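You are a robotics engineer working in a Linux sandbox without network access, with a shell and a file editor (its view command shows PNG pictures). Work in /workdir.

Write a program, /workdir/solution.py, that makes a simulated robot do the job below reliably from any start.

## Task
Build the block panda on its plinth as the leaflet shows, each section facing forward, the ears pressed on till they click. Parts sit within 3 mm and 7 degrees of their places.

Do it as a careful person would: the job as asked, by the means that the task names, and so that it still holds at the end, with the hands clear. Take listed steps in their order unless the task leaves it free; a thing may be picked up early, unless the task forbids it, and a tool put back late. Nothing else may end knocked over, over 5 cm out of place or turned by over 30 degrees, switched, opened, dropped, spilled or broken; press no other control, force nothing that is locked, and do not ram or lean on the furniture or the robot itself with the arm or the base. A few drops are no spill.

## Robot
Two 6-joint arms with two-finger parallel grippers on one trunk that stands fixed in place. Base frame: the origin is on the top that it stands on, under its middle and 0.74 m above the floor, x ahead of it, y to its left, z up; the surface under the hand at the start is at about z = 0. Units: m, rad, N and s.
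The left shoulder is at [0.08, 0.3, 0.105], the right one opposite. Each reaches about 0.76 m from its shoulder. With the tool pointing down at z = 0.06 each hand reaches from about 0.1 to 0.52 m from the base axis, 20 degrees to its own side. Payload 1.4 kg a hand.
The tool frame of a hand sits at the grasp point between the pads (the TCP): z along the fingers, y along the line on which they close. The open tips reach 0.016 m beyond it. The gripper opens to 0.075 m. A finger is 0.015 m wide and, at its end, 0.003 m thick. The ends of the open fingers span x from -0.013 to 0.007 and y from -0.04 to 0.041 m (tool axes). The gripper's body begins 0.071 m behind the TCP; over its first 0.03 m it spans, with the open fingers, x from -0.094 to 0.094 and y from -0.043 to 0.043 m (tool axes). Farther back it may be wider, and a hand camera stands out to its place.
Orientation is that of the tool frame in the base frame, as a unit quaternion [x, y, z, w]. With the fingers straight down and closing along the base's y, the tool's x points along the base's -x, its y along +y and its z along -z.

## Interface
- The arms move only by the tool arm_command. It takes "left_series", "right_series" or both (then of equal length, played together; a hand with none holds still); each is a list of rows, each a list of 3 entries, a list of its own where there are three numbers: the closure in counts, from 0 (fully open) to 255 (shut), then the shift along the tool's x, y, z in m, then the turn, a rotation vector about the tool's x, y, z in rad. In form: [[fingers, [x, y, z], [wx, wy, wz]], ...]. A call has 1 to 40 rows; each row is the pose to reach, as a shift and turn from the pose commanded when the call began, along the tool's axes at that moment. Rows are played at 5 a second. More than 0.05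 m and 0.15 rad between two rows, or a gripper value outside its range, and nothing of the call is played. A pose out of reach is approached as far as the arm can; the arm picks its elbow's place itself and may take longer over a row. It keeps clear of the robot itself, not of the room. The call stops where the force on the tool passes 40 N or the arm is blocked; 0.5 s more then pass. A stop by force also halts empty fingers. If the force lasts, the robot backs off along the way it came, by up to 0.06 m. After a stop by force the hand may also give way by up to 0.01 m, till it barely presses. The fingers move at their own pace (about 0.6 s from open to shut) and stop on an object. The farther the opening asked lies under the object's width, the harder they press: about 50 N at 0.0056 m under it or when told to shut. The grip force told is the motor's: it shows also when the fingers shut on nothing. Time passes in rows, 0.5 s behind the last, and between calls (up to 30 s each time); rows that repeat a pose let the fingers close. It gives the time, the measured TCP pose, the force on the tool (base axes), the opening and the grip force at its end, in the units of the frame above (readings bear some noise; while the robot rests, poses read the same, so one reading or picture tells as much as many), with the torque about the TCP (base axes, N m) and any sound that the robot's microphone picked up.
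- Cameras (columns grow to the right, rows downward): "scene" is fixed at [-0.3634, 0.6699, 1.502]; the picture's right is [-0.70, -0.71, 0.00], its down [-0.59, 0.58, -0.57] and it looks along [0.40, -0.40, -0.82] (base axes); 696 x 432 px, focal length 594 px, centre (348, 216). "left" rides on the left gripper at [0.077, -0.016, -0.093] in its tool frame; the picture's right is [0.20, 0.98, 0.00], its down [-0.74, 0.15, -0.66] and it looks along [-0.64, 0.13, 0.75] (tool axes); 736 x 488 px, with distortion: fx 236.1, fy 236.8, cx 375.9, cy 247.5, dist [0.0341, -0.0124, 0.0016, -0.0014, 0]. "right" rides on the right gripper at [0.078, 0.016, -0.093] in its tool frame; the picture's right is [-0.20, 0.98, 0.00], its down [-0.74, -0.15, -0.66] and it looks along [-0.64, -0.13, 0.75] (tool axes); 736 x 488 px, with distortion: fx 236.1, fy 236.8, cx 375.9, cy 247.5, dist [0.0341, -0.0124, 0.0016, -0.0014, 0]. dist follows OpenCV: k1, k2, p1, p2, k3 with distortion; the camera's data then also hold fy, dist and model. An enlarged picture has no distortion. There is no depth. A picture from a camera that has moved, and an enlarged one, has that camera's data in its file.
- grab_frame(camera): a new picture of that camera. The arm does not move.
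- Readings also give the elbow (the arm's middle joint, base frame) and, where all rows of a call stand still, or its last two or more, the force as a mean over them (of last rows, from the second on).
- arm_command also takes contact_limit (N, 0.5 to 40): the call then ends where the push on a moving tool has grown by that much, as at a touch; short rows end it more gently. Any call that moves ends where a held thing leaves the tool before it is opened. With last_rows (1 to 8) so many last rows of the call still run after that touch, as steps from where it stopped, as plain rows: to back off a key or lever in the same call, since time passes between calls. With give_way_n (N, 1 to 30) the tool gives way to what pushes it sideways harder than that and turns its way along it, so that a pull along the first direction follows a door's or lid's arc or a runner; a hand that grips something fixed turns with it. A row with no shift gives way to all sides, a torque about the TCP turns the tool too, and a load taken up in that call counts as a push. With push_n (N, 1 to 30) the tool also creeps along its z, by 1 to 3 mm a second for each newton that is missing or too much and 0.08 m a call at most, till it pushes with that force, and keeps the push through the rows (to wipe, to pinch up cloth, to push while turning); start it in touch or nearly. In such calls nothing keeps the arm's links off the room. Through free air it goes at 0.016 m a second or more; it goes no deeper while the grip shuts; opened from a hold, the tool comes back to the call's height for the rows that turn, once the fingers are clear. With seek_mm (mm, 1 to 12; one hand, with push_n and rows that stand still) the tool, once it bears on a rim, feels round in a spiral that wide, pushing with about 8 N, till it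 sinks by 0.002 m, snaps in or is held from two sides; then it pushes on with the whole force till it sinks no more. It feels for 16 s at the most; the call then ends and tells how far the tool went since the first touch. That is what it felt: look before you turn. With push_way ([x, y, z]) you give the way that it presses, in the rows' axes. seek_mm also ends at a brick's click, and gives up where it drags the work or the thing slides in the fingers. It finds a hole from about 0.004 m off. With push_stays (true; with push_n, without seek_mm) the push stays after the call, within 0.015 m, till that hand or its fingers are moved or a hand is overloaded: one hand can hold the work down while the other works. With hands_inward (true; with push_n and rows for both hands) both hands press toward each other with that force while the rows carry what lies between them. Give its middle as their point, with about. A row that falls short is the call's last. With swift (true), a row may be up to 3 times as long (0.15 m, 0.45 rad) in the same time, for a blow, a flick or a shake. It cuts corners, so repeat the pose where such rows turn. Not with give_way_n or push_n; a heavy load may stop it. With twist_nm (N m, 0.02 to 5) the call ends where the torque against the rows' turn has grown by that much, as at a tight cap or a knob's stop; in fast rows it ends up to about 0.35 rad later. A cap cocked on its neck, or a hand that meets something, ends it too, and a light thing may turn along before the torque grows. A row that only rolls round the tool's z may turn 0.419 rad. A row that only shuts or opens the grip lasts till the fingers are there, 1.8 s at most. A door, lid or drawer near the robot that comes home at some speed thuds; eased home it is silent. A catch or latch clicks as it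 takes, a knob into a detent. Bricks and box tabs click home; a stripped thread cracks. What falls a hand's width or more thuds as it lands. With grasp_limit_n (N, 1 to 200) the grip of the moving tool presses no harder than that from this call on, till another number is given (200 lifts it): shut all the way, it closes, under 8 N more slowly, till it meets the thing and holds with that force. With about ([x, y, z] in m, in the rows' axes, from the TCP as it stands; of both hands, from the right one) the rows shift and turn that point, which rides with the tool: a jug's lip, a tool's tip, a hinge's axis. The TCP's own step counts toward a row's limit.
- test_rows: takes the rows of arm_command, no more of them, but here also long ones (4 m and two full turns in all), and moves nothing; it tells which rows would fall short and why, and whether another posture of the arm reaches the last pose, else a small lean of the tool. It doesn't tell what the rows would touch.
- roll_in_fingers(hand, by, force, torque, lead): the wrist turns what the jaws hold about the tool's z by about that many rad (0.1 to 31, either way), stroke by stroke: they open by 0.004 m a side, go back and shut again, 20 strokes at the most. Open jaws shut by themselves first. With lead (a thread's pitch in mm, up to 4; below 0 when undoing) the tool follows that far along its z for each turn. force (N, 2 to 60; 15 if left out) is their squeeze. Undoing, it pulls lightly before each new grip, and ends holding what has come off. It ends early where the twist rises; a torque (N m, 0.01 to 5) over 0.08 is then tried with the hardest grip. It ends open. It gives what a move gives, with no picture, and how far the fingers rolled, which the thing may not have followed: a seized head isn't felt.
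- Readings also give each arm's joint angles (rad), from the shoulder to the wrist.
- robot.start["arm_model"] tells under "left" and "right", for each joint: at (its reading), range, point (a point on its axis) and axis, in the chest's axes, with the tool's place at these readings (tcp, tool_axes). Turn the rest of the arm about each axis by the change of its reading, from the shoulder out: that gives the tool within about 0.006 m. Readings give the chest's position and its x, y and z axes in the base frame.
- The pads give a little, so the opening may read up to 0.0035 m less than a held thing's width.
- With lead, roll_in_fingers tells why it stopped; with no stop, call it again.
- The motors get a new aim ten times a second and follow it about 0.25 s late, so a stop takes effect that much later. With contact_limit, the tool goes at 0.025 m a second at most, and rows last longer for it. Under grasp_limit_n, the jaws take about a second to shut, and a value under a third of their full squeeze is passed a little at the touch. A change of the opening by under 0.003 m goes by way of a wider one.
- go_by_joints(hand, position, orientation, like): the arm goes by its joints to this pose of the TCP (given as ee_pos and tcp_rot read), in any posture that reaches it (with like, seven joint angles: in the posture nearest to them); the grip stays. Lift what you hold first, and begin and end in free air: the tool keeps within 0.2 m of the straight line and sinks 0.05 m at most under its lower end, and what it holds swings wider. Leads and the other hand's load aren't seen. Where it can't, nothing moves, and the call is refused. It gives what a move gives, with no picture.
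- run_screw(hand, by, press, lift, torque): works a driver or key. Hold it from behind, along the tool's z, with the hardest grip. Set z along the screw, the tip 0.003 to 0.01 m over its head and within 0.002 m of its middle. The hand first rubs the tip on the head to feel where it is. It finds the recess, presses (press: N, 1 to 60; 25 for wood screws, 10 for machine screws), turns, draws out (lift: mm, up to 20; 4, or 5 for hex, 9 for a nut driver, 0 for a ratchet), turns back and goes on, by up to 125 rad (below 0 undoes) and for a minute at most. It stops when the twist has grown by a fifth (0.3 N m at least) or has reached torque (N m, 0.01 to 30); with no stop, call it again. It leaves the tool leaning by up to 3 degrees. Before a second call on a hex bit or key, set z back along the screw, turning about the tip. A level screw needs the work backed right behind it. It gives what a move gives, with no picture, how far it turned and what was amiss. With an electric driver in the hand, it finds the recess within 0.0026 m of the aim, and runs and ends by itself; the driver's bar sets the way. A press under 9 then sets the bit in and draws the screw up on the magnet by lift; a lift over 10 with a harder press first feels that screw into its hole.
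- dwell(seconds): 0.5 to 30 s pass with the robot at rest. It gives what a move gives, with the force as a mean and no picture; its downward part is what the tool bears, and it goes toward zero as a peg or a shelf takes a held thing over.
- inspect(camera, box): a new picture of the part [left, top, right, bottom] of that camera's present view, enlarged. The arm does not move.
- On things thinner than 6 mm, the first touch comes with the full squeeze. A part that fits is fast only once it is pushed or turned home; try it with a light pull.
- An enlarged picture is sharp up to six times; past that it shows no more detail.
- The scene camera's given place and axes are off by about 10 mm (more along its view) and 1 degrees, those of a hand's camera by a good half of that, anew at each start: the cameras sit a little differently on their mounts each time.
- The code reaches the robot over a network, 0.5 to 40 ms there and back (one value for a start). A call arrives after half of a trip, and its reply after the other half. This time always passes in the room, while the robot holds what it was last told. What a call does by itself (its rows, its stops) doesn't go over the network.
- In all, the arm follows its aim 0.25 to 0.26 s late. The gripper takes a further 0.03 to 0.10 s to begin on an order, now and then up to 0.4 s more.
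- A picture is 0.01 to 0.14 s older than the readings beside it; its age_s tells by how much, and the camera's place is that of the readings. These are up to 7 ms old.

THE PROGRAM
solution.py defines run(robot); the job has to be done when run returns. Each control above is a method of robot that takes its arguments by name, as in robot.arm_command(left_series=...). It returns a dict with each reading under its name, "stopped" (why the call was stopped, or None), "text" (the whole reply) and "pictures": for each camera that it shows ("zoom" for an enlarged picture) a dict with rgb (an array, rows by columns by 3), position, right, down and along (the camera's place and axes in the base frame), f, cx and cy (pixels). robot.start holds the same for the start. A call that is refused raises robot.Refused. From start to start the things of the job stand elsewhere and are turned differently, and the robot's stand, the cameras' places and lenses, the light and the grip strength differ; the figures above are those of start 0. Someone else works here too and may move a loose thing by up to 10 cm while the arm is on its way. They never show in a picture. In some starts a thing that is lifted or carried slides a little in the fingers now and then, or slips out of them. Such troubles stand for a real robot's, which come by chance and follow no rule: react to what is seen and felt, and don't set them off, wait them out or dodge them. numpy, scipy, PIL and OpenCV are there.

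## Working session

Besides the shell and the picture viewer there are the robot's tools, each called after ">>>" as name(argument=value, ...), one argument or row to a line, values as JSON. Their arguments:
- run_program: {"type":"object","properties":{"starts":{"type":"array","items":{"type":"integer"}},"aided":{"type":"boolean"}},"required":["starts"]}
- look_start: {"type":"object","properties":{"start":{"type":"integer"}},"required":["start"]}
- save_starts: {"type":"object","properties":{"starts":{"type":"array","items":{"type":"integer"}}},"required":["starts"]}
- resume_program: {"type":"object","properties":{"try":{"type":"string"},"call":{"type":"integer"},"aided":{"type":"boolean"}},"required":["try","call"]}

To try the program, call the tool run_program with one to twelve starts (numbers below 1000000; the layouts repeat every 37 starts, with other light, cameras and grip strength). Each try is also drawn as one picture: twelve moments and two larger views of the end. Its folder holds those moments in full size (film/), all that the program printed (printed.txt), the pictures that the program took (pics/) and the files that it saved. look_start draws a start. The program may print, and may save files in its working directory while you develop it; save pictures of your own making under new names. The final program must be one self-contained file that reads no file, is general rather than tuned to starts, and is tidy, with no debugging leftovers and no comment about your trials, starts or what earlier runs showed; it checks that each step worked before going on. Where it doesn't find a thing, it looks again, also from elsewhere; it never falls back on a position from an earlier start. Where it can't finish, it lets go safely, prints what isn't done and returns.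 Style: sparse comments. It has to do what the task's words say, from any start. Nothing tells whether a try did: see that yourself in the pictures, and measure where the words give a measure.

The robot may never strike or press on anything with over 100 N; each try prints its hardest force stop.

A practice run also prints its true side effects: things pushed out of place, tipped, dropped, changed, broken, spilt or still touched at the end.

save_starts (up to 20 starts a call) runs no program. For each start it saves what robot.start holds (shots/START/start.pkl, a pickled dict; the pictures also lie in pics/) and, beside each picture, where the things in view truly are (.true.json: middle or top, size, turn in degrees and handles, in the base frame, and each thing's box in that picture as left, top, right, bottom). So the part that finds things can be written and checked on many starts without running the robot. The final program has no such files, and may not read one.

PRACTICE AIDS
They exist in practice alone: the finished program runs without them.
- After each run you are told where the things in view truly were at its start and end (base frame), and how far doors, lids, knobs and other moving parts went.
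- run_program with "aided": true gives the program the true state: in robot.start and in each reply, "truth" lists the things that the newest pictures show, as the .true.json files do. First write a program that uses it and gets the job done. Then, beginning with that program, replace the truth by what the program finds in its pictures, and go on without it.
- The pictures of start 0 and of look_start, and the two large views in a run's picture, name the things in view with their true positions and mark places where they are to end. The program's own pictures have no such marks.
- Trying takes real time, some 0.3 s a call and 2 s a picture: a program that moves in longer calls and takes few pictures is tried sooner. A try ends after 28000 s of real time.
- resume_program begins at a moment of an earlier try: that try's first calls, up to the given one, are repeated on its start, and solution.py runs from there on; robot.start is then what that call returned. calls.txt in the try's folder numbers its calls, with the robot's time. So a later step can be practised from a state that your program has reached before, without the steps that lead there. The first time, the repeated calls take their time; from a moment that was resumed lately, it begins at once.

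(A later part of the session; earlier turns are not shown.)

View /workdir/m.png

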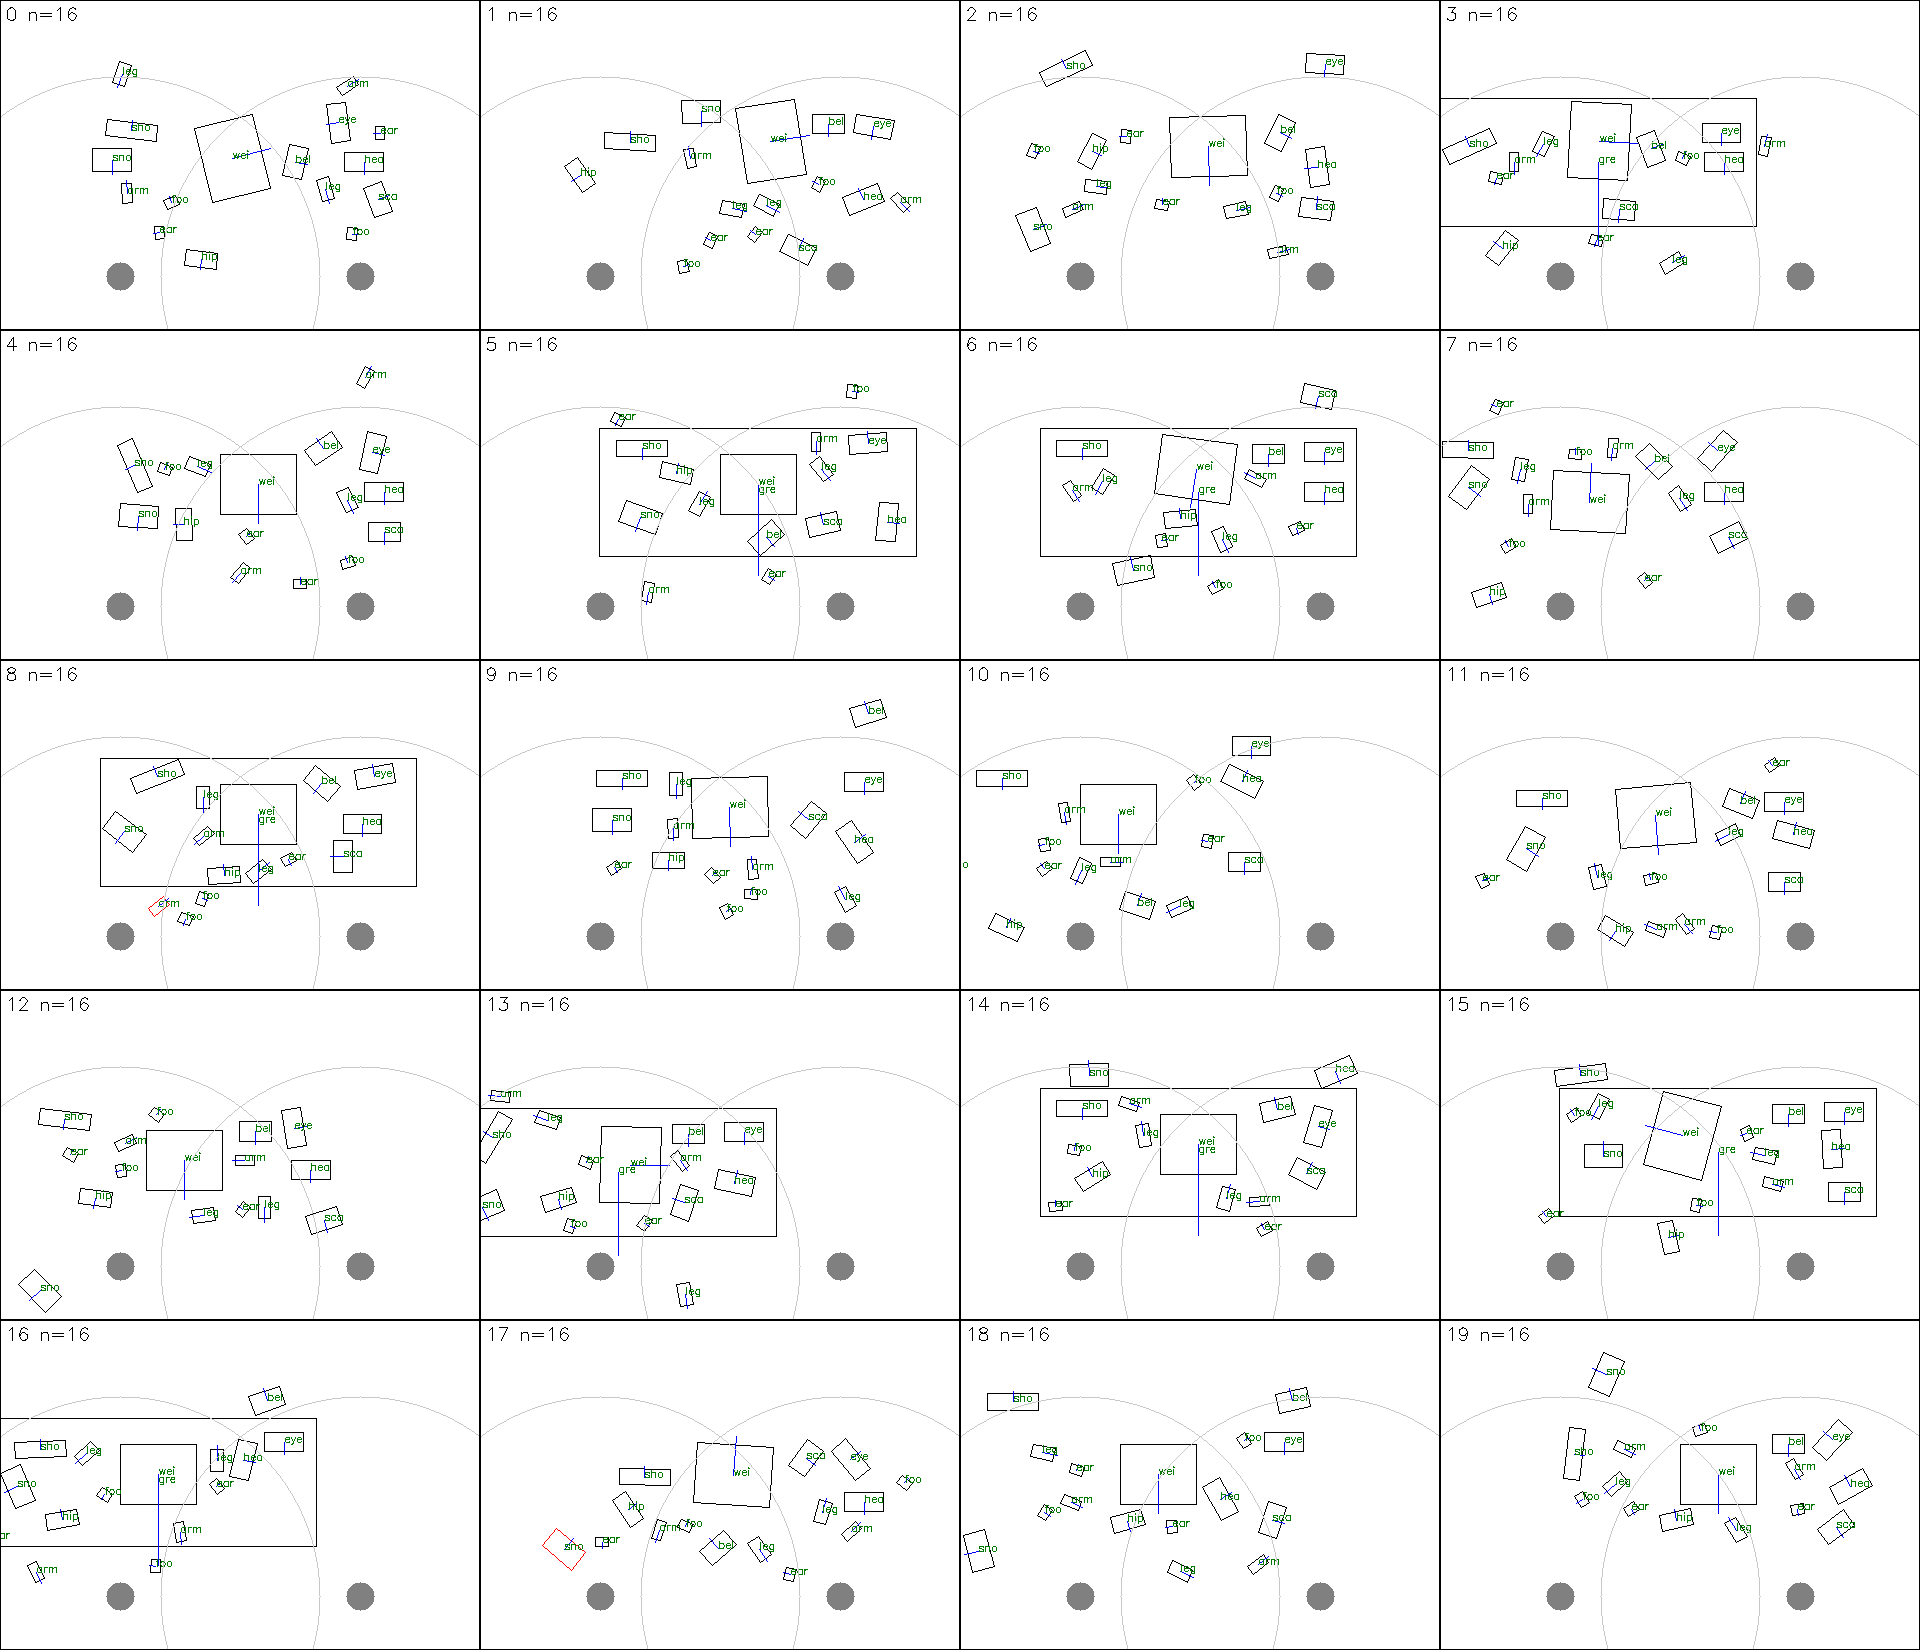

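```bash
cd /workdir; mkdir -p dev; cat > dev/kin.py <<'E'
import numpy as np
from scipy.spatial.transform import Rotation as Rot
def rv(v): return Rot.from_rotvec(v).as_matrix()
def fk_model(m,q):
    R=np.eye(3);t=np.zeros(3)
    for i in range(7):
        ax=np.array(m['axis'][i]); 
        if not ax.any(): continue
        r=rv(ax/np.linalg.norm(ax)*(q[i]-m['at'][i])); p=np.array(m['point'][i])
        t=t+R@(p-r@p); R=R@r
    return R@np.array(m['tcp'])+t+[0,0,.105], R@np.array(m['tool_axes']).T
E
python3 - <<'E'
import sys;sys.path.insert(0,'/workdir/dev')
from kin import *
import pickle
np.set_printoptions(precision=4,suppress=True,linewidth=150)
for i in range(0,20,2):
    s=pickle.load(open(f'/workdir/shots/{i}/start.pkl','rb'))
    for h in ('left','right'):
        p,R=fk_model(s['arm_model'][h],[0,0,0,np.pi/2,np.pi/2,np.pi/2,0])
        c=s['pictures'][h]; Rt=Rot.from_quat(s[h+'_tcp_rot']).as_matrix()
        print(i,h,s[h+'_ee_pos'],p,Rot.from_matrix(R).as_rotvec(), Rt.T@(c['position']-s[h+'_ee_pos']),Rt.T@c['along'],c['f'],c['rgb'].shape,s['chest position'])
    print('   ',s['pictures']['scene']['position'],s['pictures']['scene']['f'],s['pictures']['scene']['rgb'].shape, s['pictures']['left']['dist'],s['pictures']['left']['cx'])
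E
```

```text
0 left [0.3999, 0.2975, 0.1158] [0.2809 0.3    0.1888] [-0.0002 -3.1415 -0.0001] [ 0.0765 -0.0175 -0.0935] [-0.6425  0.1345  0.7544] 236.1 (488, 736, 3) [-0.0, 0.0001, 0.105]
0 right [0.3981, -0.298, 0.1306] [ 0.281  -0.3     0.1887] [ 0.     -3.1415 -0.0002] [ 0.0779  0.0166 -0.0929] [-0.6445 -0.1321  0.7531] 236.1 (488, 736, 3) [-0.0, 0.0001, 0.105]
    [-0.3634  0.6699  1.502 ] 593.5 (432, 696, 3) [ 0.0341 -0.0124  0.0016 -0.0014  0.    ] 375.9
2 left [0.3986, 0.298, 0.1218] [0.281  0.3    0.1887] [ 0.0001 -3.1415 -0.0002] [ 0.0776 -0.0145 -0.0936] [-0.6426  0.1346  0.7543] 236.1 (488, 736, 3) [-0.0001, -0.0, 0.1049]
2 right [0.3975, -0.2977, 0.131] [ 0.281  -0.3001  0.1887] [ 0.     -3.1415  0.    ] [ 0.0776  0.0158 -0.0931] [-0.6435 -0.1331  0.7537] 236.1 (488, 736, 3) [-0.0001, -0.0, 0.1049]
    [-0.1562  0.5622  0.8866] 422.0 (432, 696, 3) [ 0.0341 -0.0124  0.0016 -0.0014  0.    ] 375.9
4 left [0.3984, 0.2979, 0.1312] [0.281  0.3    0.1887] [-0.0002  3.1415 -0.0001] [ 0.0778 -0.0146 -0.0937] [-0.6424  0.1313  0.7552] 236.1 (488, 736, 3) [0.0002, -0.0, 0.1049]
4 right [0.3982, -0.2983, 0.1308] [ 0.281  -0.3     0.1887] [ 0.0001  3.1415 -0.0002] [ 0.0773  0.0158 -0.093 ] [-0.6419 -0.1357  0.7546] 236.1 (488, 736, 3) [0.0002, -0.0, 0.1049]
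    [-0.4868  0.9443  1.3077] 593.5 (432, 696, 3) [ 0.0341 -0.0124  0.0016 -0.0014  0.    ] 375.9
6 left [0.3982, 0.2984, 0.1291] [0.281  0.3    0.1887] [-0.0001  3.1415 -0.0001] [ 0.079  -0.0172 -0.0935] [-0.6431  0.1338  0.754 ] 236.1 (488, 736, 3) [-0.0003, -0.0001, 0.105]
6 right [0.399, -0.2981, 0.1309] [ 0.281  -0.3     0.1888] [0.0001 3.1415 0.0002] [ 0.077   0.0161 -0.0928] [-0.6427 -0.1336  0.7543] 236.1 (488, 736, 3) [-0.0003, -0.0001, 0.105]
    [0.0994 0.4537 0.9229] 529.8 (432, 696, 3) [ 0.0341 -0.0124  0.0016 -0.0014  0.    ] 375.9
8 left [0.3983, 0.2978, 0.1313] [0.281  0.3    0.1887] [ 0.     -3.1415  0.    ] [ 0.0787 -0.0171 -0.0935] [-0.6418  0.1338  0.7552] 236.1 (488, 736, 3) [-0.0, 0.0, 0.1051]
8 right [0.3984, -0.2979, 0.1306] [ 0.281  -0.3     0.1887] [-0.     -3.1416 -0.    ] [ 0.0771  0.0167 -0.0932] [-0.6426 -0.1344  0.7545] 236.1 (488, 736, 3) [-0.0, 0.0, 0.1051]
    [-0.2462  0.5656  1.2026] 593.5 (432, 696, 3) [ 0.0341 -0.0124  0.0016 -0.0014  0.    ] 375.9
10 left [0.399, 0.2977, 0.1247] [0.2809 0.3    0.1888] [ 0.0001 -3.1415 -0.    ] [ 0.0792 -0.0168 -0.0937] [-0.642   0.1328  0.755 ] 236.1 (488, 736, 3) [-0.0001, 0.0001, 0.105]
10 right [0.3975, -0.298, 0.1307] [ 0.2809 -0.3     0.1887] [ 0.0001 -3.1416 -0.0001] [ 0.077   0.0162 -0.093 ] [-0.6424 -0.1333  0.7546] 236.1 (488, 736, 3) [-0.0001, 0.0001, 0.105]
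    [ 0.0313 -0.4734  0.8287] 578.9 (432, 696, 3) [ 0.0341 -0.0124  0.0016 -0.0014  0.    ] 375.9
12 left [0.3991, 0.2977, 0.1221] [0.281  0.3    0.1887] [ 0.0001 -3.1416  0.    ] [ 0.0766 -0.0171 -0.0933] [-0.6426  0.1357  0.7541] 236.1 (488, 736, 3) [-0.0, -0.0, 0.105]
12 right [0.4, -0.2985, 0.1304] [ 0.281  -0.3     0.1887] [ 0.     -3.1416 -0.0001] [ 0.0753  0.0155 -0.0897] [-0.644  -0.1334  0.7534] 236.1 (488, 736, 3) [-0.0, -0.0, 0.105]
    [-0.1983 -0.4964  0.7997] 558.9 (432, 696, 3) [ 0.0341 -0.0124  0.0016 -0.0014  0.    ] 375.9
14 left [0.3989, 0.2977, 0.1304] [0.281  0.3    0.1888] [-0.      3.1414  0.    ] [ 0.0785 -0.0147 -0.0936] [-0.6422  0.1343  0.7547] 236.1 (488, 736, 3) [0.0001, -0.0001, 0.105]
14 right [0.3996, -0.2982, 0.1301] [ 0.281  -0.3     0.1888] [ 0.0001  3.1416 -0.    ] [ 0.0773  0.0156 -0.0932] [-0.6414 -0.133   0.7556] 236.1 (488, 736, 3) [0.0001, -0.0001, 0.105]
    [-0.3126 -0.6826  1.0296] 593.5 (432, 696, 3) [ 0.0341 -0.0124  0.0016 -0.0014  0.    ] 375.9
16 left [0.3991, 0.2978, 0.1228] [0.2809 0.3    0.1888] [-0.0001  3.1415  0.0001] [ 0.0788 -0.0162 -0.0932] [-0.642   0.1331  0.7551] 236.1 (488, 736, 3) [-0.0002, 0.0001, 0.1052]
16 right [0.3997, -0.298, 0.1303] [ 0.281  -0.3     0.1887] [ 0.0002  3.1415 -0.    ] [ 0.0771  0.0164 -0.093 ] [-0.6431 -0.1338  0.7541] 236.1 (488, 736, 3) [-0.0002, 0.0001, 0.1052]
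    [-0.1722  1.0014  0.3391] 593.5 (432, 696, 3) [ 0.0341 -0.0124  0.0016 -0.0014  0.    ] 375.9
18 left [0.3982, 0.2982, 0.133] [0.281  0.3    0.1888] [-0.0001 -3.1415 -0.0001] [ 0.0766 -0.0151 -0.0936] [-0.6421  0.1327  0.755 ] 236.1 (488, 736, 3) [0.0001, -0.0, 0.1049]
18 right [0.3989, -0.2981, 0.1307] [ 0.281  -0.3     0.1888] [-0.0001 -3.1416 -0.0001] [ 0.0779  0.0158 -0.0932] [-0.6417 -0.1339  0.7552] 236.1 (488, 736, 3) [0.0001, -0.0, 0.1049]
    [-0.135  -0.4364  0.8054] 588.2 (432, 696, 3) [ 0.0341 -0.0124  0.0016 -0.0014  0.    ] 375.9
```

```bash
cd /workdir; cat > dev/kin.py <<'E'
import numpy as np
from scipy.spatial.transform import Rotation as Rot
def rv(v): return Rot.from_rotvec(v).as_matrix()
def logR(R): return Rot.from_matrix(R).as_rotvec()
def Rz(a): return rv([0,0,a])
def Ry(a): return rv([0,a,0])
def Rx(a): return rv([a,0,0])
DOWN=np.diag([-1.,1,-1])
SIDE={'left':1,'right':-1}
L1,L2,EL=0.264,np.hypot(.245,.06),np.arctan2(.06,.245)
QLO=np.array([-2.583,-1.536,0.035,-1.536,0.035,-2.059]);QHI=np.array([3.019,2.059,3.054,1.536,3.107,2.059])
def fk_model(m,q):
    R=np.eye(3);t=np.zeros(3)
    for i in range(7):
        ax=np.array(m['axis'][i]); 
        if not ax.any(): continue
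        r=rv(ax/np.linalg.norm(ax)*(q[i]-m['at'][i])); p=np.array(m['point'][i])
        t=t+R@(p-r@p); R=R@r
    return R@np.array(m['tcp'])+t+[0,0,.105], R@np.array(m['tool_axes']).T
def T(R=np.eye(3),p=(0,0,0)):
    M=np.eye(4);M[:3,:3]=R;M[:3,3]=p;return M
def chain(h,q):
    s=SIDE[h]
    A=T(Rz(-s*q[0]),[.06,.3*s,0])
    B=A@T(Ry(q[1]),[.02,0,.105])
    C=B@T(Ry(q[2]-np.pi/2),[0,0,L1])
    D=C@T(Ry(q[3]-np.pi/2),[.245,0,.06])
    E=D@T(Rx(s*(q[4]-np.pi/2)),[0,0,-.0735])
    F=E@T(Rz(s*q[5]))
    return A,B,C,D,E,F,F@T(DOWN,[-.044,0,-.1668])
def fk(h,q): return chain(h,q)[-1]
def ik(h,M):
    s=SIDE[h];R=M[:3,:3];z=R[:,2]
    w=M[:3,3]-.044*R[:,0]-.1668*z-[.06,.3*s,0]
    a=np.arctan2(w[1],w[0]);Ra=Rz(-a);w=Ra@w;z=Ra@z
    pitch=np.arctan2(-z[0],-z[2]); yaw=np.arcsin(np.clip(z[1],-1,1))
    u=w[0]+.0735*np.sin(pitch)-.02;v=w[2]+.0735*np.cos(pitch)-.105
    d=np.hypot(u,v)
    if d>L1+L2: return None
    q2=np.arctan2(u,v)-np.arccos((L1*L1+d*d-L2*L2)/(2*L1*d))
    el=np.arctan2(v-L1*np.cos(q2),u-L1*np.sin(q2))
    q3=EL-el-q2+np.pi/2
    q4=pitch-(EL-el)+np.pi/2
    F=(Rz(a)@Ry(pitch)@Rx(yaw)).T@R@DOWN
    return np.array([-s*a,q2,q3,q4,np.pi/2+s*yaw,s*np.arctan2(F[1,0],F[0,0])])
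E
python3 - <<'E'
import sys;sys.path.insert(0,'/workdir/dev')
from kin import *
import pickle
np.set_printoptions(precision=4,suppress=True,linewidth=150)
s=pickle.load(open(f'/workdir/shots/0/start.pkl','rb'))
rng=np.random.default_rng(0)
for h in ('left','right'):
  for k in range(4):
    q=np.array([0,.4,1.4,.9,1.57,0])+rng.uniform(-.6,.6,6)
    p,R=fk_model(s['arm_model'][h],np.insert(q,2,0));M=fk(h,q)
    print(p-M[:3,3],logR(R.T@M[:3,:3]),ik(h,M)-q)
E
cat > dev/lib.py <<'E'
import numpy as np,cv2,pickle,os,time
from kin import *
np.set_printoptions(precision=4,suppress=True,linewidth=170)
def pose(r,h): return T(Rot.from_quat(r[h+'_tcp_rot']).as_matrix(),r[h+'_ee_pos'])
def tool(p,yaw=0,tilt=0,side=0): return T(Rz(np.radians(yaw))@Ry(-np.radians(tilt))@Rx(np.radians(side))@DOWN,p)
def go(robot,h,M):
    q=ik(h,M)
    return robot.go_by_joints(hand=h,position=M[:3,3].tolist(),orientation=Rot.from_matrix(M[:3,:3]).as_quat().tolist(),like=np.insert(q,2,0).tolist())
def rows(A,B,g,step=.03,hold=0):
    D=np.linalg.inv(A)@B;w=logR(D[:3,:3]);n=int(max(1,np.ceil(np.linalg.norm(D[:3,3])/step),np.ceil(np.linalg.norm(w)/.12)))
    return [[g,(D[:3,3]*min(1,k/n)).tolist(),(w*min(1,k/n)).tolist()] for k in range(1,n+1+hold)]
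def diff(A,B): return np.r_[(B[:3,3]-A[:3,3])*1000,np.degrees(logR(B[:3,:3]@A[:3,:3].T))].round(2)
E
cat > solution.py <<'E'
import sys,os;sys.path.insert(0,'/workdir/dev')
print(os.getcwd(),os.listdir('.'))
from lib import *
def run(robot):
    h='right'
    for y in (-.2,-.1,0):
        M=tool([.45,y,.2],10,60)
        r=go(robot,h,M);print(r['text'],list(r['pictures']),diff(M,pose(r,h)))
        r=robot.grab_frame(camera=h);print(r['text'],list(r))
    r=robot.arm_command(right_series=rows(M,M@T(p=[0,0,-.02]),0));print(r['text'],list(r['pictures']),list(r))
E
```

```text
[ 0.     -0.0002 -0.    ] [ 0.     -0.0001 -0.    ] [ 0.  0. -0.  0.  0. -0.]
[-0.     -0.0002  0.    ] [ 0.     -0.0001 -0.0001] [ 0. -0.  0. -0.  0.  0.]
[-0.0001 -0.0002 -0.    ] [-0.     -0.0001 -0.0001] [ 0. -0.  0. -0.  0.  0.]
[ 0.0001 -0.0001 -0.    ] [-0.     -0.0001 -0.    ] [-0.  0. -0.  0. -0.  0.]
[0.     0.0001 0.    ] [ 0.0001 -0.0001  0.    ] [ 0.  0. -0.  0.  0.  0.]
[0. 0. 0.] [ 0.0001 -0.0001  0.    ] [ 0.  0. -0.  0.  0.  0.]
[0. 0. 0.] [ 0.0001 -0.0001  0.    ] [ 0. -0.  0. -0.  0.  0.]
[ 0.0001 -0.0002 -0.    ] [ 0.0001 -0.0001 -0.    ] [ 0.  0.  0. -0.  0.  0.]
```

>>> run_program(
  starts=[1],
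  aided=true,
)

```text
start 1: the program ran to its end; ended at 4 s after 7 calls; force stops 0; side effects: none; picture: runs/003_start1/film.png
truly, at the start (base frame, m): weighted plinth middle [0.396, -0.127, 0.023], turned 9.0 degrees; hip section middle [0.312, 0.35, 0.017], turned -146.0 degrees; belly section middle [0.44, -0.27, 0.029], turned -90.0 degrees; panda arm middle [0.354, 0.074, 0.036], turned 101.0 degrees; panda leg middle [0.228, -0.03, 0.023], turned -10.0 degrees; panda foot middle [0.084, 0.092, 0.012], turned 13.0 degrees; panda arm middle [0.244, -0.451, 0.036], turned -46.0 degrees; panda leg middle [0.237, -0.116, 0.023], turned -28.0 degrees; panda foot middle [0.288, -0.246, 0.021], turned 150.0 degrees; shoulder section middle [0.395, 0.225, 0.026], turned 87.0 degrees; panda scarf middle [0.125, -0.195, 0.014], turned 63.0 degrees; snout section middle [0.471, 0.047, 0.026], turned -89.0 degrees; eye section middle [0.433, -0.384, 0.026], turned -100.0 degrees; head top middle [0.251, -0.359, 0.023], turned 112.0 degrees; panda ear middle [0.149, 0.023, 0.012], turned 155.0 degrees; panda ear middle [0.164, -0.088, 0.012], turned 141.0 degrees
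truly, at the end (base frame, m): weighted plinth middle [0.396, -0.127, 0.023], turned 9.0 degrees; hip section middle [0.312, 0.35, 0.017], turned -146.0 degrees; belly section middle [0.44, -0.27, 0.029], turned -90.0 degrees; panda arm middle [0.354, 0.074, 0.036], turned 101.0 degrees; panda leg middle [0.228, -0.03, 0.023], turned -10.0 degrees; panda foot middle [0.084, 0.092, 0.012], turned 13.0 degrees; panda arm middle [0.244, -0.451, 0.036], turned -46.0 degrees; panda leg middle [0.237, -0.116, 0.023], turned -28.0 degrees; panda foot middle [0.288, -0.246, 0.021], turned 150.0 degrees; shoulder section middle [0.395, 0.225, 0.026], turned 87.0 degrees; panda scarf middle [0.125, -0.195, 0.014], turned 63.0 degrees; snout section middle [0.471, 0.047, 0.026], turned -89.0 degrees; head top middle [0.251, -0.359, 0.023], turned 112.0 degrees; panda ear middle [0.149, 0.023, 0.012], turned 155.0 degrees; panda ear middle [0.164, -0.088, 0.012], turned 141.0 degrees; green project board middle [0.345, -0.095, 0.007], turned -90.0 degrees
]
right_tcp_rot: [-0.077, 0.863, 0.044, 0.497]
right_ft_force: [-2.8, -2.0, -2.7]
right_ft_torque: [0.01, -0.02, 0.08]
right_finger_gap: 0.0749
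right_finger_force: 0.0
right_joint angles: [0.583, -0.042, 0.0, 1.881, 0.293, 1.92, 0.211]
right_elbow: [0.0678, -0.2948, 0.3691]
chest position: [0.0001, 0.0001, 0.105]
chest axes: [[1.0, 0.0, 0.0], [0.0, 1.0, 0.0], [0.0, 0.0, 1.0]] [] [ 0.2  -0.5   0.6  -0.06  0.12  0.18]
taken ['stopped', 'text', 'taken', 'truth', 'pictures']
time: 3.1
left_ee_pos: [0.3975, 0.2977, 0.132]
left_tcp_rot: [0.0, 1.0, -0.002, -0.002]
left_ft_force: [0.5, 0.0, -0.2]
left_ft_torque: [0.0, -0.04, -0.03]
left_finger_gap: 0.0749
left_finger_force: 0.1
left_joint angles: [0.005, 0.436, 0.0, 1.264, 1.445, 1.567, 0.005]
left_elbow: [0.1919, 0.299, 0.344]
right_ee_pos: [0.4501, -0.0001, 0.2008]
right_tcp_rot: [-0.077, 0.863, 0.045, 0.497]
right_ft_force: [-3.4, -3.1, -1.8]
right_ft_torque: [0.01, -0.04, 0.09]
right_finger_gap: 0.0749
right_finger_force: 0.1
right_joint angles: [0.799, 0.211, 0.0, 1.59, 0.387, 2.098, 0.346]
right_elbow: [0.1131, -0.246, 0.3629]
chest position: [0.0001, 0.0001, 0.105]
chest axes: [[1.0, 0.0, 0.0], [0.0, 1.0, 0.0], [0.0, 0.0, 1.0]] [] [ 0.1  -0.1   0.8   0.04  0.13  0.23]
taken ['stopped', 'text', 'taken', 'truth', 'pictures']
time: 3.9
left_ee_pos: [0.3975, 0.2977, 0.1319]
left_tcp_rot: [0.0, 1.0, -0.002, -0.002]
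left_ft_force: [-0.1, 0.0, 0.2]
left_ft_torque: [-0.01, 0.0, 0.0]
left_finger_gap: 0.0749
left_finger_force: 0.0
left_joint angles: [0.005, 0.436, 0.0, 1.264, 1.445, 1.567, 0.005]
left_elbow: [0.1919, 0.299, 0.344]
right_ee_pos: [0.4334, -0.0018, 0.2101]
right_tcp_rot: [-0.077, 0.863, 0.044, 0.496]
right_ft_force: [3.8, 3.4, 2.1]
right_ft_torque: [0.04, -0.01, 0.07]
right_finger_gap: 0.0749
right_finger_force: 0.0
right_joint angles: [0.829, 0.166, 0.0, 1.607, 0.429, 2.121, 0.365]
right_elbow: [0.1032, -0.2531, 0.365]
right joints allow a turn about the tool's z of: [1.571, -2.443]
chest position: [0.0001, 0.0001, 0.105]
chest axes: [[1.0, 0.0, 0.0], [0.0, 1.0, 0.0], [0.0, 0.0, 1.0]] [] ['stopped', 'text', 'time', 'left_ee_pos', 'left_tcp_rot', 'left_ft_force', 'left_ft_torque', 'left_finger_gap', 'left_finger_force', 'left_joint angles', 'left_elbow', 'right_ee_pos', 'right_tcp_rot', 'right_ft_force', 'right_ft_torque', 'right_finger_gap', 'right_finger_force', 'right_joint angles', 'right_elbow', "right joints allow a turn about the tool's z of", 'chest position', 'chest axes', 'truth', 'pictures']
```

```bash
cd /workdir; head -c 400 runs/003_start1/printed.txt; ls runs/003_start1/pics; python3 -c "
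import cv2,numpy as np,glob
ims=[cv2.imread(f)[::-1,::-1] for f in sorted(glob.glob('runs/003_start1/pics/00[1-9]*_right.png'))]
cv2.imwrite('m.png',np.vstack([np.hstack(ims[0:2]),np.hstack([ims[2],ims[2]*0])]))
"
```

```text
/workdir/runs/003_start1 ['.link', 'solution.py', 'printed.txt', 'pics']
time: 1.3
left_ee_pos: [0.3975, 0.2977, 0.1319]
left_tcp_rot: [0.0, 1.0, -0.002, -0.002]
left_ft_force: [0.0, 0.2, 0.8]
left_ft_torque: [0.01, 0.01, -0.01]
left_finger_gap: 0.0749
left_finger_force: 0.1
left_joint angles: [0.005, 0.436, 0.0, 1.264, 1.445, 1.567, 0.005]
left_elbow: [0.1919, 0.299, 0.344]
right_ee_pos: [0.4504,000_left.json
000_left.png
000_right.json
000_right.png
000_scene.json
000_scene.png
002_right.json
002_right.png
004_right.json
004_right.png
006_right.json
006_right.png
```

View /workdir/m.png

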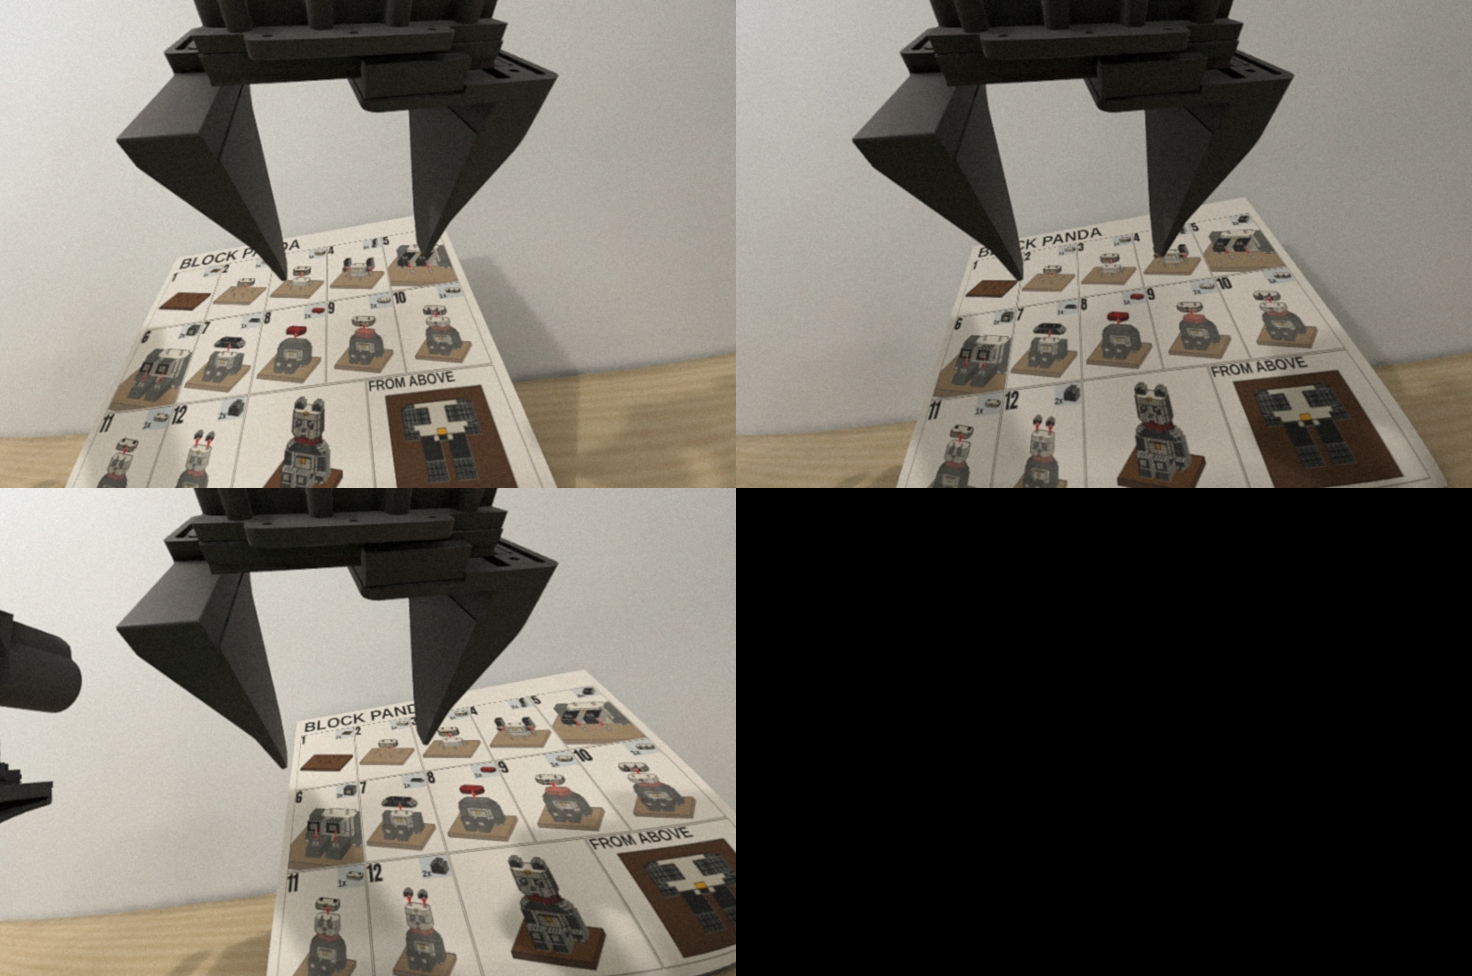

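```bash
cd /workdir; cat > solution.py <<'E'
import sys,os;sys.path.insert(0,'/workdir/dev')
from lib import *
def run(robot):
    h='right'
    M=tool([.45,-.1,.2],10,60);go(robot,h,M)
    def z(x0,y0,x1,y1):
        t=time.time();r=robot.inspect(camera=h,box=[736-x1,488-y1,736-x0,488-y0]);print(time.time()-t,r['text'],{k:v for k,v in r['pictures']['zoom'].items() if k!='rgb'})
    z(480,360,680,480);z(340,375,500,488);z(180,310,330,410);z(410,205,550,290);z(290,225,430,300);z(310,290,480,380);z(170,385,330,488);z(420,270,580,365)
E
```

```text
(no output)
```

>>> run_program(
  starts=[1],
)

```text
start 1: the program ran to its end; ended at 1 s after 9 calls; force stops 0; side effects: none; picture: runs/004_start1/film.png
truly, at the start (base frame, m): weighted plinth middle [0.396, -0.127, 0.023], turned 9.0 degrees; hip section middle [0.312, 0.35, 0.017], turned -146.0 degrees; belly section middle [0.44, -0.27, 0.029], turned -90.0 degrees; panda arm middle [0.354, 0.074, 0.036], turned 101.0 degrees; panda leg middle [0.228, -0.03, 0.023], turned -10.0 degrees; panda foot middle [0.084, 0.092, 0.012], turned 13.0 degrees; panda arm middle [0.244, -0.451, 0.036], turned -46.0 degrees; panda leg middle [0.237, -0.116, 0.023], turned -28.0 degrees; panda foot middle [0.288, -0.246, 0.021], turned 150.0 degrees; shoulder section middle [0.395, 0.225, 0.026], turned 87.0 degrees; panda scarf middle [0.125, -0.195, 0.014], turned 63.0 degrees; snout section middle [0.471, 0.047, 0.026], turned -89.0 degrees; eye section middle [0.433, -0.384, 0.026], turned -100.0 degrees; head top middle [0.251, -0.359, 0.023], turned 112.0 degrees; panda ear middle [0.149, 0.023, 0.012], turned 155.0 degrees; panda ear middle [0.164, -0.088, 0.012], turned 141.0 degrees
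truly, at the end (base frame, m): weighted plinth middle [0.396, -0.127, 0.023], turned 9.0 degrees; hip section middle [0.312, 0.35, 0.017], turned -146.0 degrees; belly section middle [0.44, -0.27, 0.029], turned -90.0 degrees; panda arm middle [0.354, 0.074, 0.036], turned 101.0 degrees; panda leg middle [0.228, -0.03, 0.023], turned -10.0 degrees; panda foot middle [0.084, 0.092, 0.012], turned 13.0 degrees; panda arm middle [0.244, -0.451, 0.036], turned -46.0 degrees; panda leg middle [0.237, -0.116, 0.023], turned -28.0 degrees; panda foot middle [0.288, -0.246, 0.021], turned 150.0 degrees; shoulder section middle [0.395, 0.225, 0.026], turned 87.0 degrees; panda scarf middle [0.125, -0.195, 0.014], turned 63.0 degrees; snout section middle [0.471, 0.047, 0.026], turned -89.0 degrees; eye section middle [0.433, -0.384, 0.026], turned -100.0 degrees; head top middle [0.251, -0.359, 0.023], turned 112.0 degrees; panda ear middle [0.149, 0.023, 0.012], turned 155.0 degrees; panda ear middle [0.164, -0.088, 0.012], turned 141.0 degrees
1.0404887199401855 3.62 times; it has an f, cx and cy of its own {'position': array([ 0.3296, -0.1054,  0.18  ]), 'right': array([-0.074 ,  0.9809,  0.1796]), 'down': array([-0.1671, -0.1898,  0.9675]), 'along': array([0.9832, 0.0416, 0.178 ]), 'f': 854.6, 'cx': 1159.6, 'cy': 890.5, 'age_s': 0.033}
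0.6763837337493896 4.40 times; it has an f, cx and cy of its own {'position': array([ 0.3296, -0.1053,  0.18  ]), 'right': array([-0.0744,  0.9809,  0.1795]), 'down': array([-0.1669, -0.1898,  0.9675]), 'along': array([0.9832, 0.042 , 0.1779]), 'f': 1039.1, 'cx': 626.1, 'cy': 1067.9, 'age_s': 0.02}
0.5960726737976074 4.93 times; it has an f, cx and cy of its own {'position': array([ 0.3296, -0.1053,  0.1799]), 'right': array([-0.0745,  0.9809,  0.1794]), 'down': array([-0.1667, -0.1897,  0.9676]), 'along': array([0.9832, 0.0422, 0.1777]), 'f': 1163.4, 'cx': -144.0, 'cy': 824.2, 'age_s': 0.04}
0.6540689468383789 5.39 times; it has an f, cx and cy of its own {'position': array([ 0.3296, -0.1053,  0.1798]), 'right': array([-0.0745,  0.9809,  0.1794]), 'down': array([-0.1666, -0.1896,  0.9676]), 'along': array([0.9832, 0.0422, 0.1776]), 'f': 1272.7, 'cx': 1003.9, 'cy': 280.9, 'age_s': 0.026}
0.542133092880249 5.27 times; it has an f, cx and cy of its own {'position': array([ 0.3296, -0.1053,  0.1798]), 'right': array([-0.0745,  0.9809,  0.1793]), 'down': array([-0.1666, -0.1896,  0.9676]), 'along': array([0.9832, 0.0423, 0.1776]), 'f': 1244.2, 'cx': 366.9, 'cy': 358.5, 'age_s': 0.046}
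0.5831756591796875 4.36 times; it has an f, cx and cy of its own {'position': array([ 0.3296, -0.1053,  0.1798]), 'right': array([-0.0745,  0.9809,  0.1793]), 'down': array([-0.1665, -0.1896,  0.9676]), 'along': array([0.9832, 0.0423, 0.1776]), 'f': 1029.9, 'cx': 517.5, 'cy': 651.1, 'age_s': 0.033}
0.5890848636627197 4.67 times; it has an f, cx and cy of its own {'position': array([ 0.3296, -0.1053,  0.1798]), 'right': array([-0.0746,  0.9809,  0.1793]), 'down': array([-0.1665, -0.1896,  0.9676]), 'along': array([0.9832, 0.0423, 0.1776]), 'f': 1101.7, 'cx': -139.5, 'cy': 1142.2, 'age_s': 0.02}
0.5798783302307129 4.73 times; it has an f, cx and cy of its own {'position': array([ 0.3296, -0.1053,  0.1798]), 'right': array([-0.0746,  0.9809,  0.1793]), 'down': array([-0.1665, -0.1896,  0.9676]), 'along': array([0.9832, 0.0424, 0.1776]), 'f': 1116.2, 'cx': 1016.2, 'cy': 602.9, 'age_s': 0.03}
```

```bash
cd /workdir; python3 -c "
import cv2,numpy as np,glob
ims=[cv2.imread(f)[::-1,::-1] for f in sorted(glob.glob('runs/004_start1/pics/*_zoom.png'))]
cv2.imwrite('m.png',np.vstack([np.hstack(ims[i:i+2]) for i in (0,2,4,6)]))
"
```

```text
(no output)
```

View /workdir/m.png

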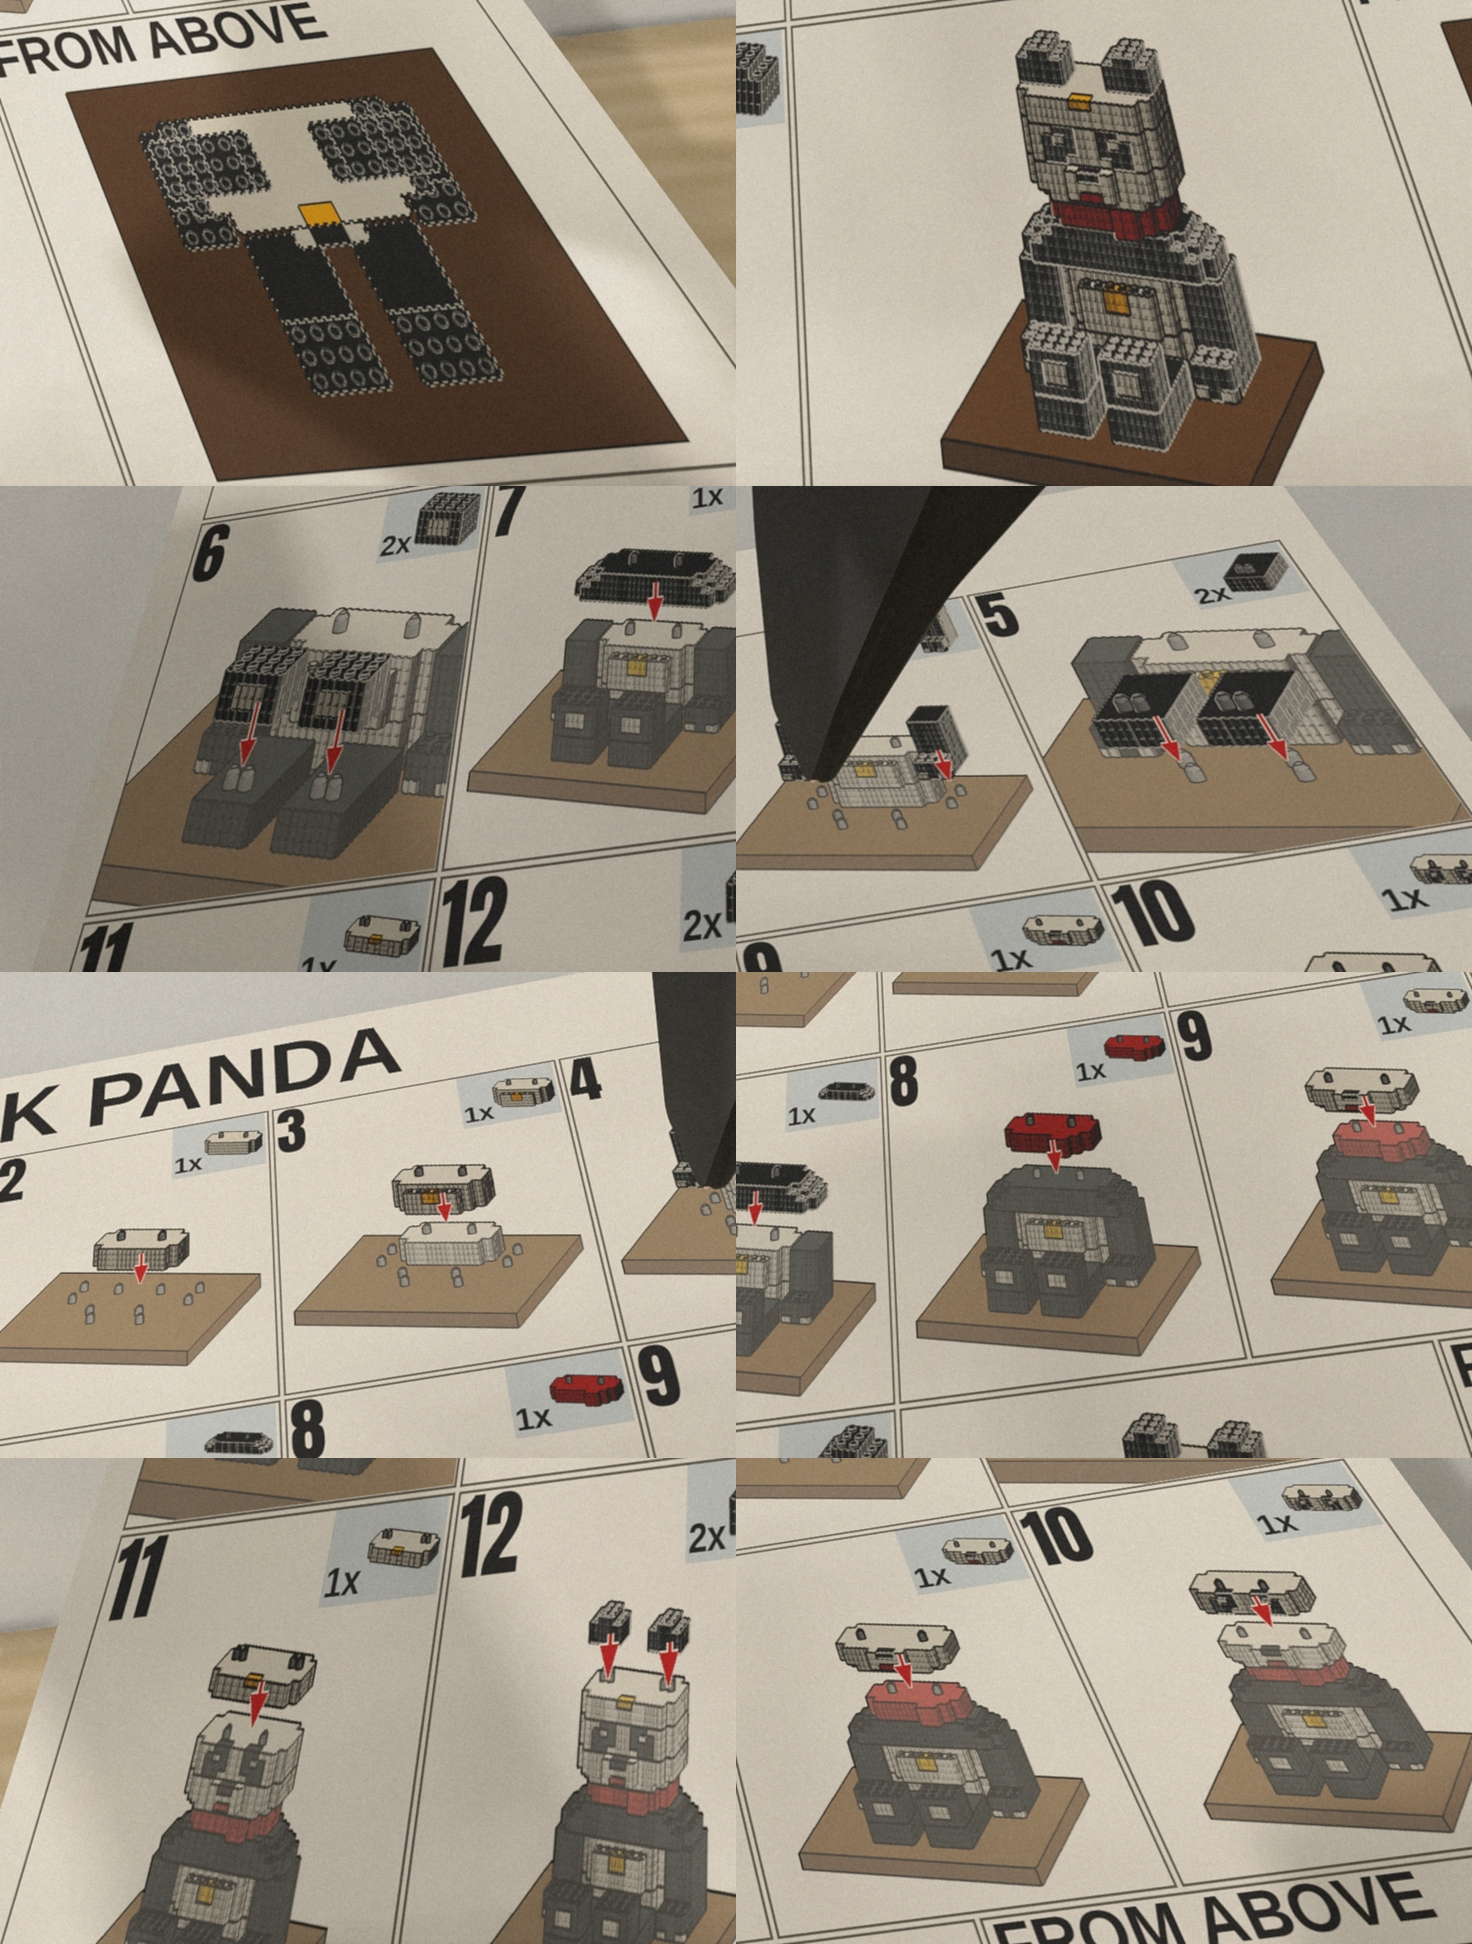

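```bash
cd /workdir; cat >> dev/lib.py <<'E'
def camT(c): return T(np.c_[c['right'],c['down'],c['along']],c['position'])
def inv(M): return T(M[:3,:3].T,-M[:3,:3].T@M[:3,3])
def ap(M,P): return np.asarray(P)@M[:3,:3].T+M[:3,3]
def box_pts(lo,hi): return np.array([[x,y,z] for x in (lo[0],hi[0]) for y in (lo[1],hi[1]) for z in (lo[2],hi[2])])
HULL=np.r_[box_pts([-.013,-.045,0],[.007,.045,.016]),box_pts([-.094,-.07,-.12],[.1,.07,-.071])]
def proj(c,P,C=None):
    X=ap(inv(camT(c) if C is None else C),np.atleast_2d(P))
    u,_=cv2.projectPoints(X,np.zeros(3),np.zeros(3),np.array([[c['f'],0,c['cx']],[0,c.get('fy',c['f']),c['cy']],[0,0,1]]),np.array(c.get('dist',np.zeros(5)),float))
    return u[:,0]
def plan_view(h,mount,P,d,dist,rng,zmin=.085,xmax=.5):
    best=None
    for k in range(1500):
        dd=d+rng.normal(size=3)*.25*rng.random();dd/=np.linalg.norm(dd);r=dist*rng.uniform(.9,1.4)
        ray=np.array([rng.uniform(-.6,.6),rng.uniform(-.7,-.5),1]);ray/=np.linalg.norm(ray)
        R=rv(dd*rng.uniform(-np.pi,np.pi))@Rot.align_vectors([dd],[ray])[0].as_matrix()
        M=T(R,P-dd*r)@inv(mount)
        q=ik(h,M)
        if q is None or (q<QLO+.08).any() or (q>QHI-.08).any(): continue
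        H=ap(M,HULL)
        if H[:,2].min()<zmin or (H[:,0]-H[:,2]*.3).max()>xmax or np.hypot(H[:,0]-.06,H[:,1]-.3*SIDE[h]).min()<.12 or np.hypot(H[:,0],H[:,1]).min()<.12 or abs(q[0])>1.6: continue
        c=np.arccos(dd@d)+(r/dist-1)*.5+abs(ray[0])*.2
        if best is None or c<best[0]: best=(c,M)
    return best
E
cat > solution.py <<'E'
import sys,os;sys.path.insert(0,'/workdir/dev')
from lib import *
def run(robot):
    rng=np.random.default_rng(0);out=[]
    s=robot.start
    park={h:tool([.25,.45*SIDE[h],.25],40*SIDE[h],40) for h in SIDE}
    for h in SIDE: go(robot,h,park[h])
    for h in SIDE:
      c=s['pictures'][h];mount=inv(pose(s,h))@camT(c)
      for i,t in enumerate(s['truth']):
        P=np.array(t['centre'])
        if (P[1]>0)!=(h=='left') or 'board' in t['name']: continue
        Rp=Rz(np.radians(t['yaw']))
        for nm,d in (('top',[0,0,-1.]),('front',[.0,.75,-.66]),('back',[0,-.75,-.66]),('l',[.7,.25,-.66]),('r',[-.7,-.25,-.66])):
            d=Rp@np.array(d);d/=np.linalg.norm(d)
            b=plan_view(h,mount,P,d,.3 if i==0 else .2,rng)
            if b is None or b[0]>.7: continue
            try: r=go(robot,h,b[1])
            except robot.Refused as e: print(e);continue
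            C=pose(r,h)@mount;u=proj(c,P,C)[0];dep=ap(inv(C),P)[2]
            w=236*(max(t['size'])*.55+.022)/dep
            z=robot.inspect(camera=h,box=[int(max(0,u[0]-w)),int(max(0,u[1]-w)),int(u[0]+w),int(u[1]+w)])['pictures']['zoom']
            out.append(dict(name=t['name'],i=i,view=nm,truth=t,pic=z,h=h,q=r[h+'_joint angles']))
      go(robot,h,park[h])
    pickle.dump(out,open('views.pkl','wb'))
E
```

```text
(no output)
```

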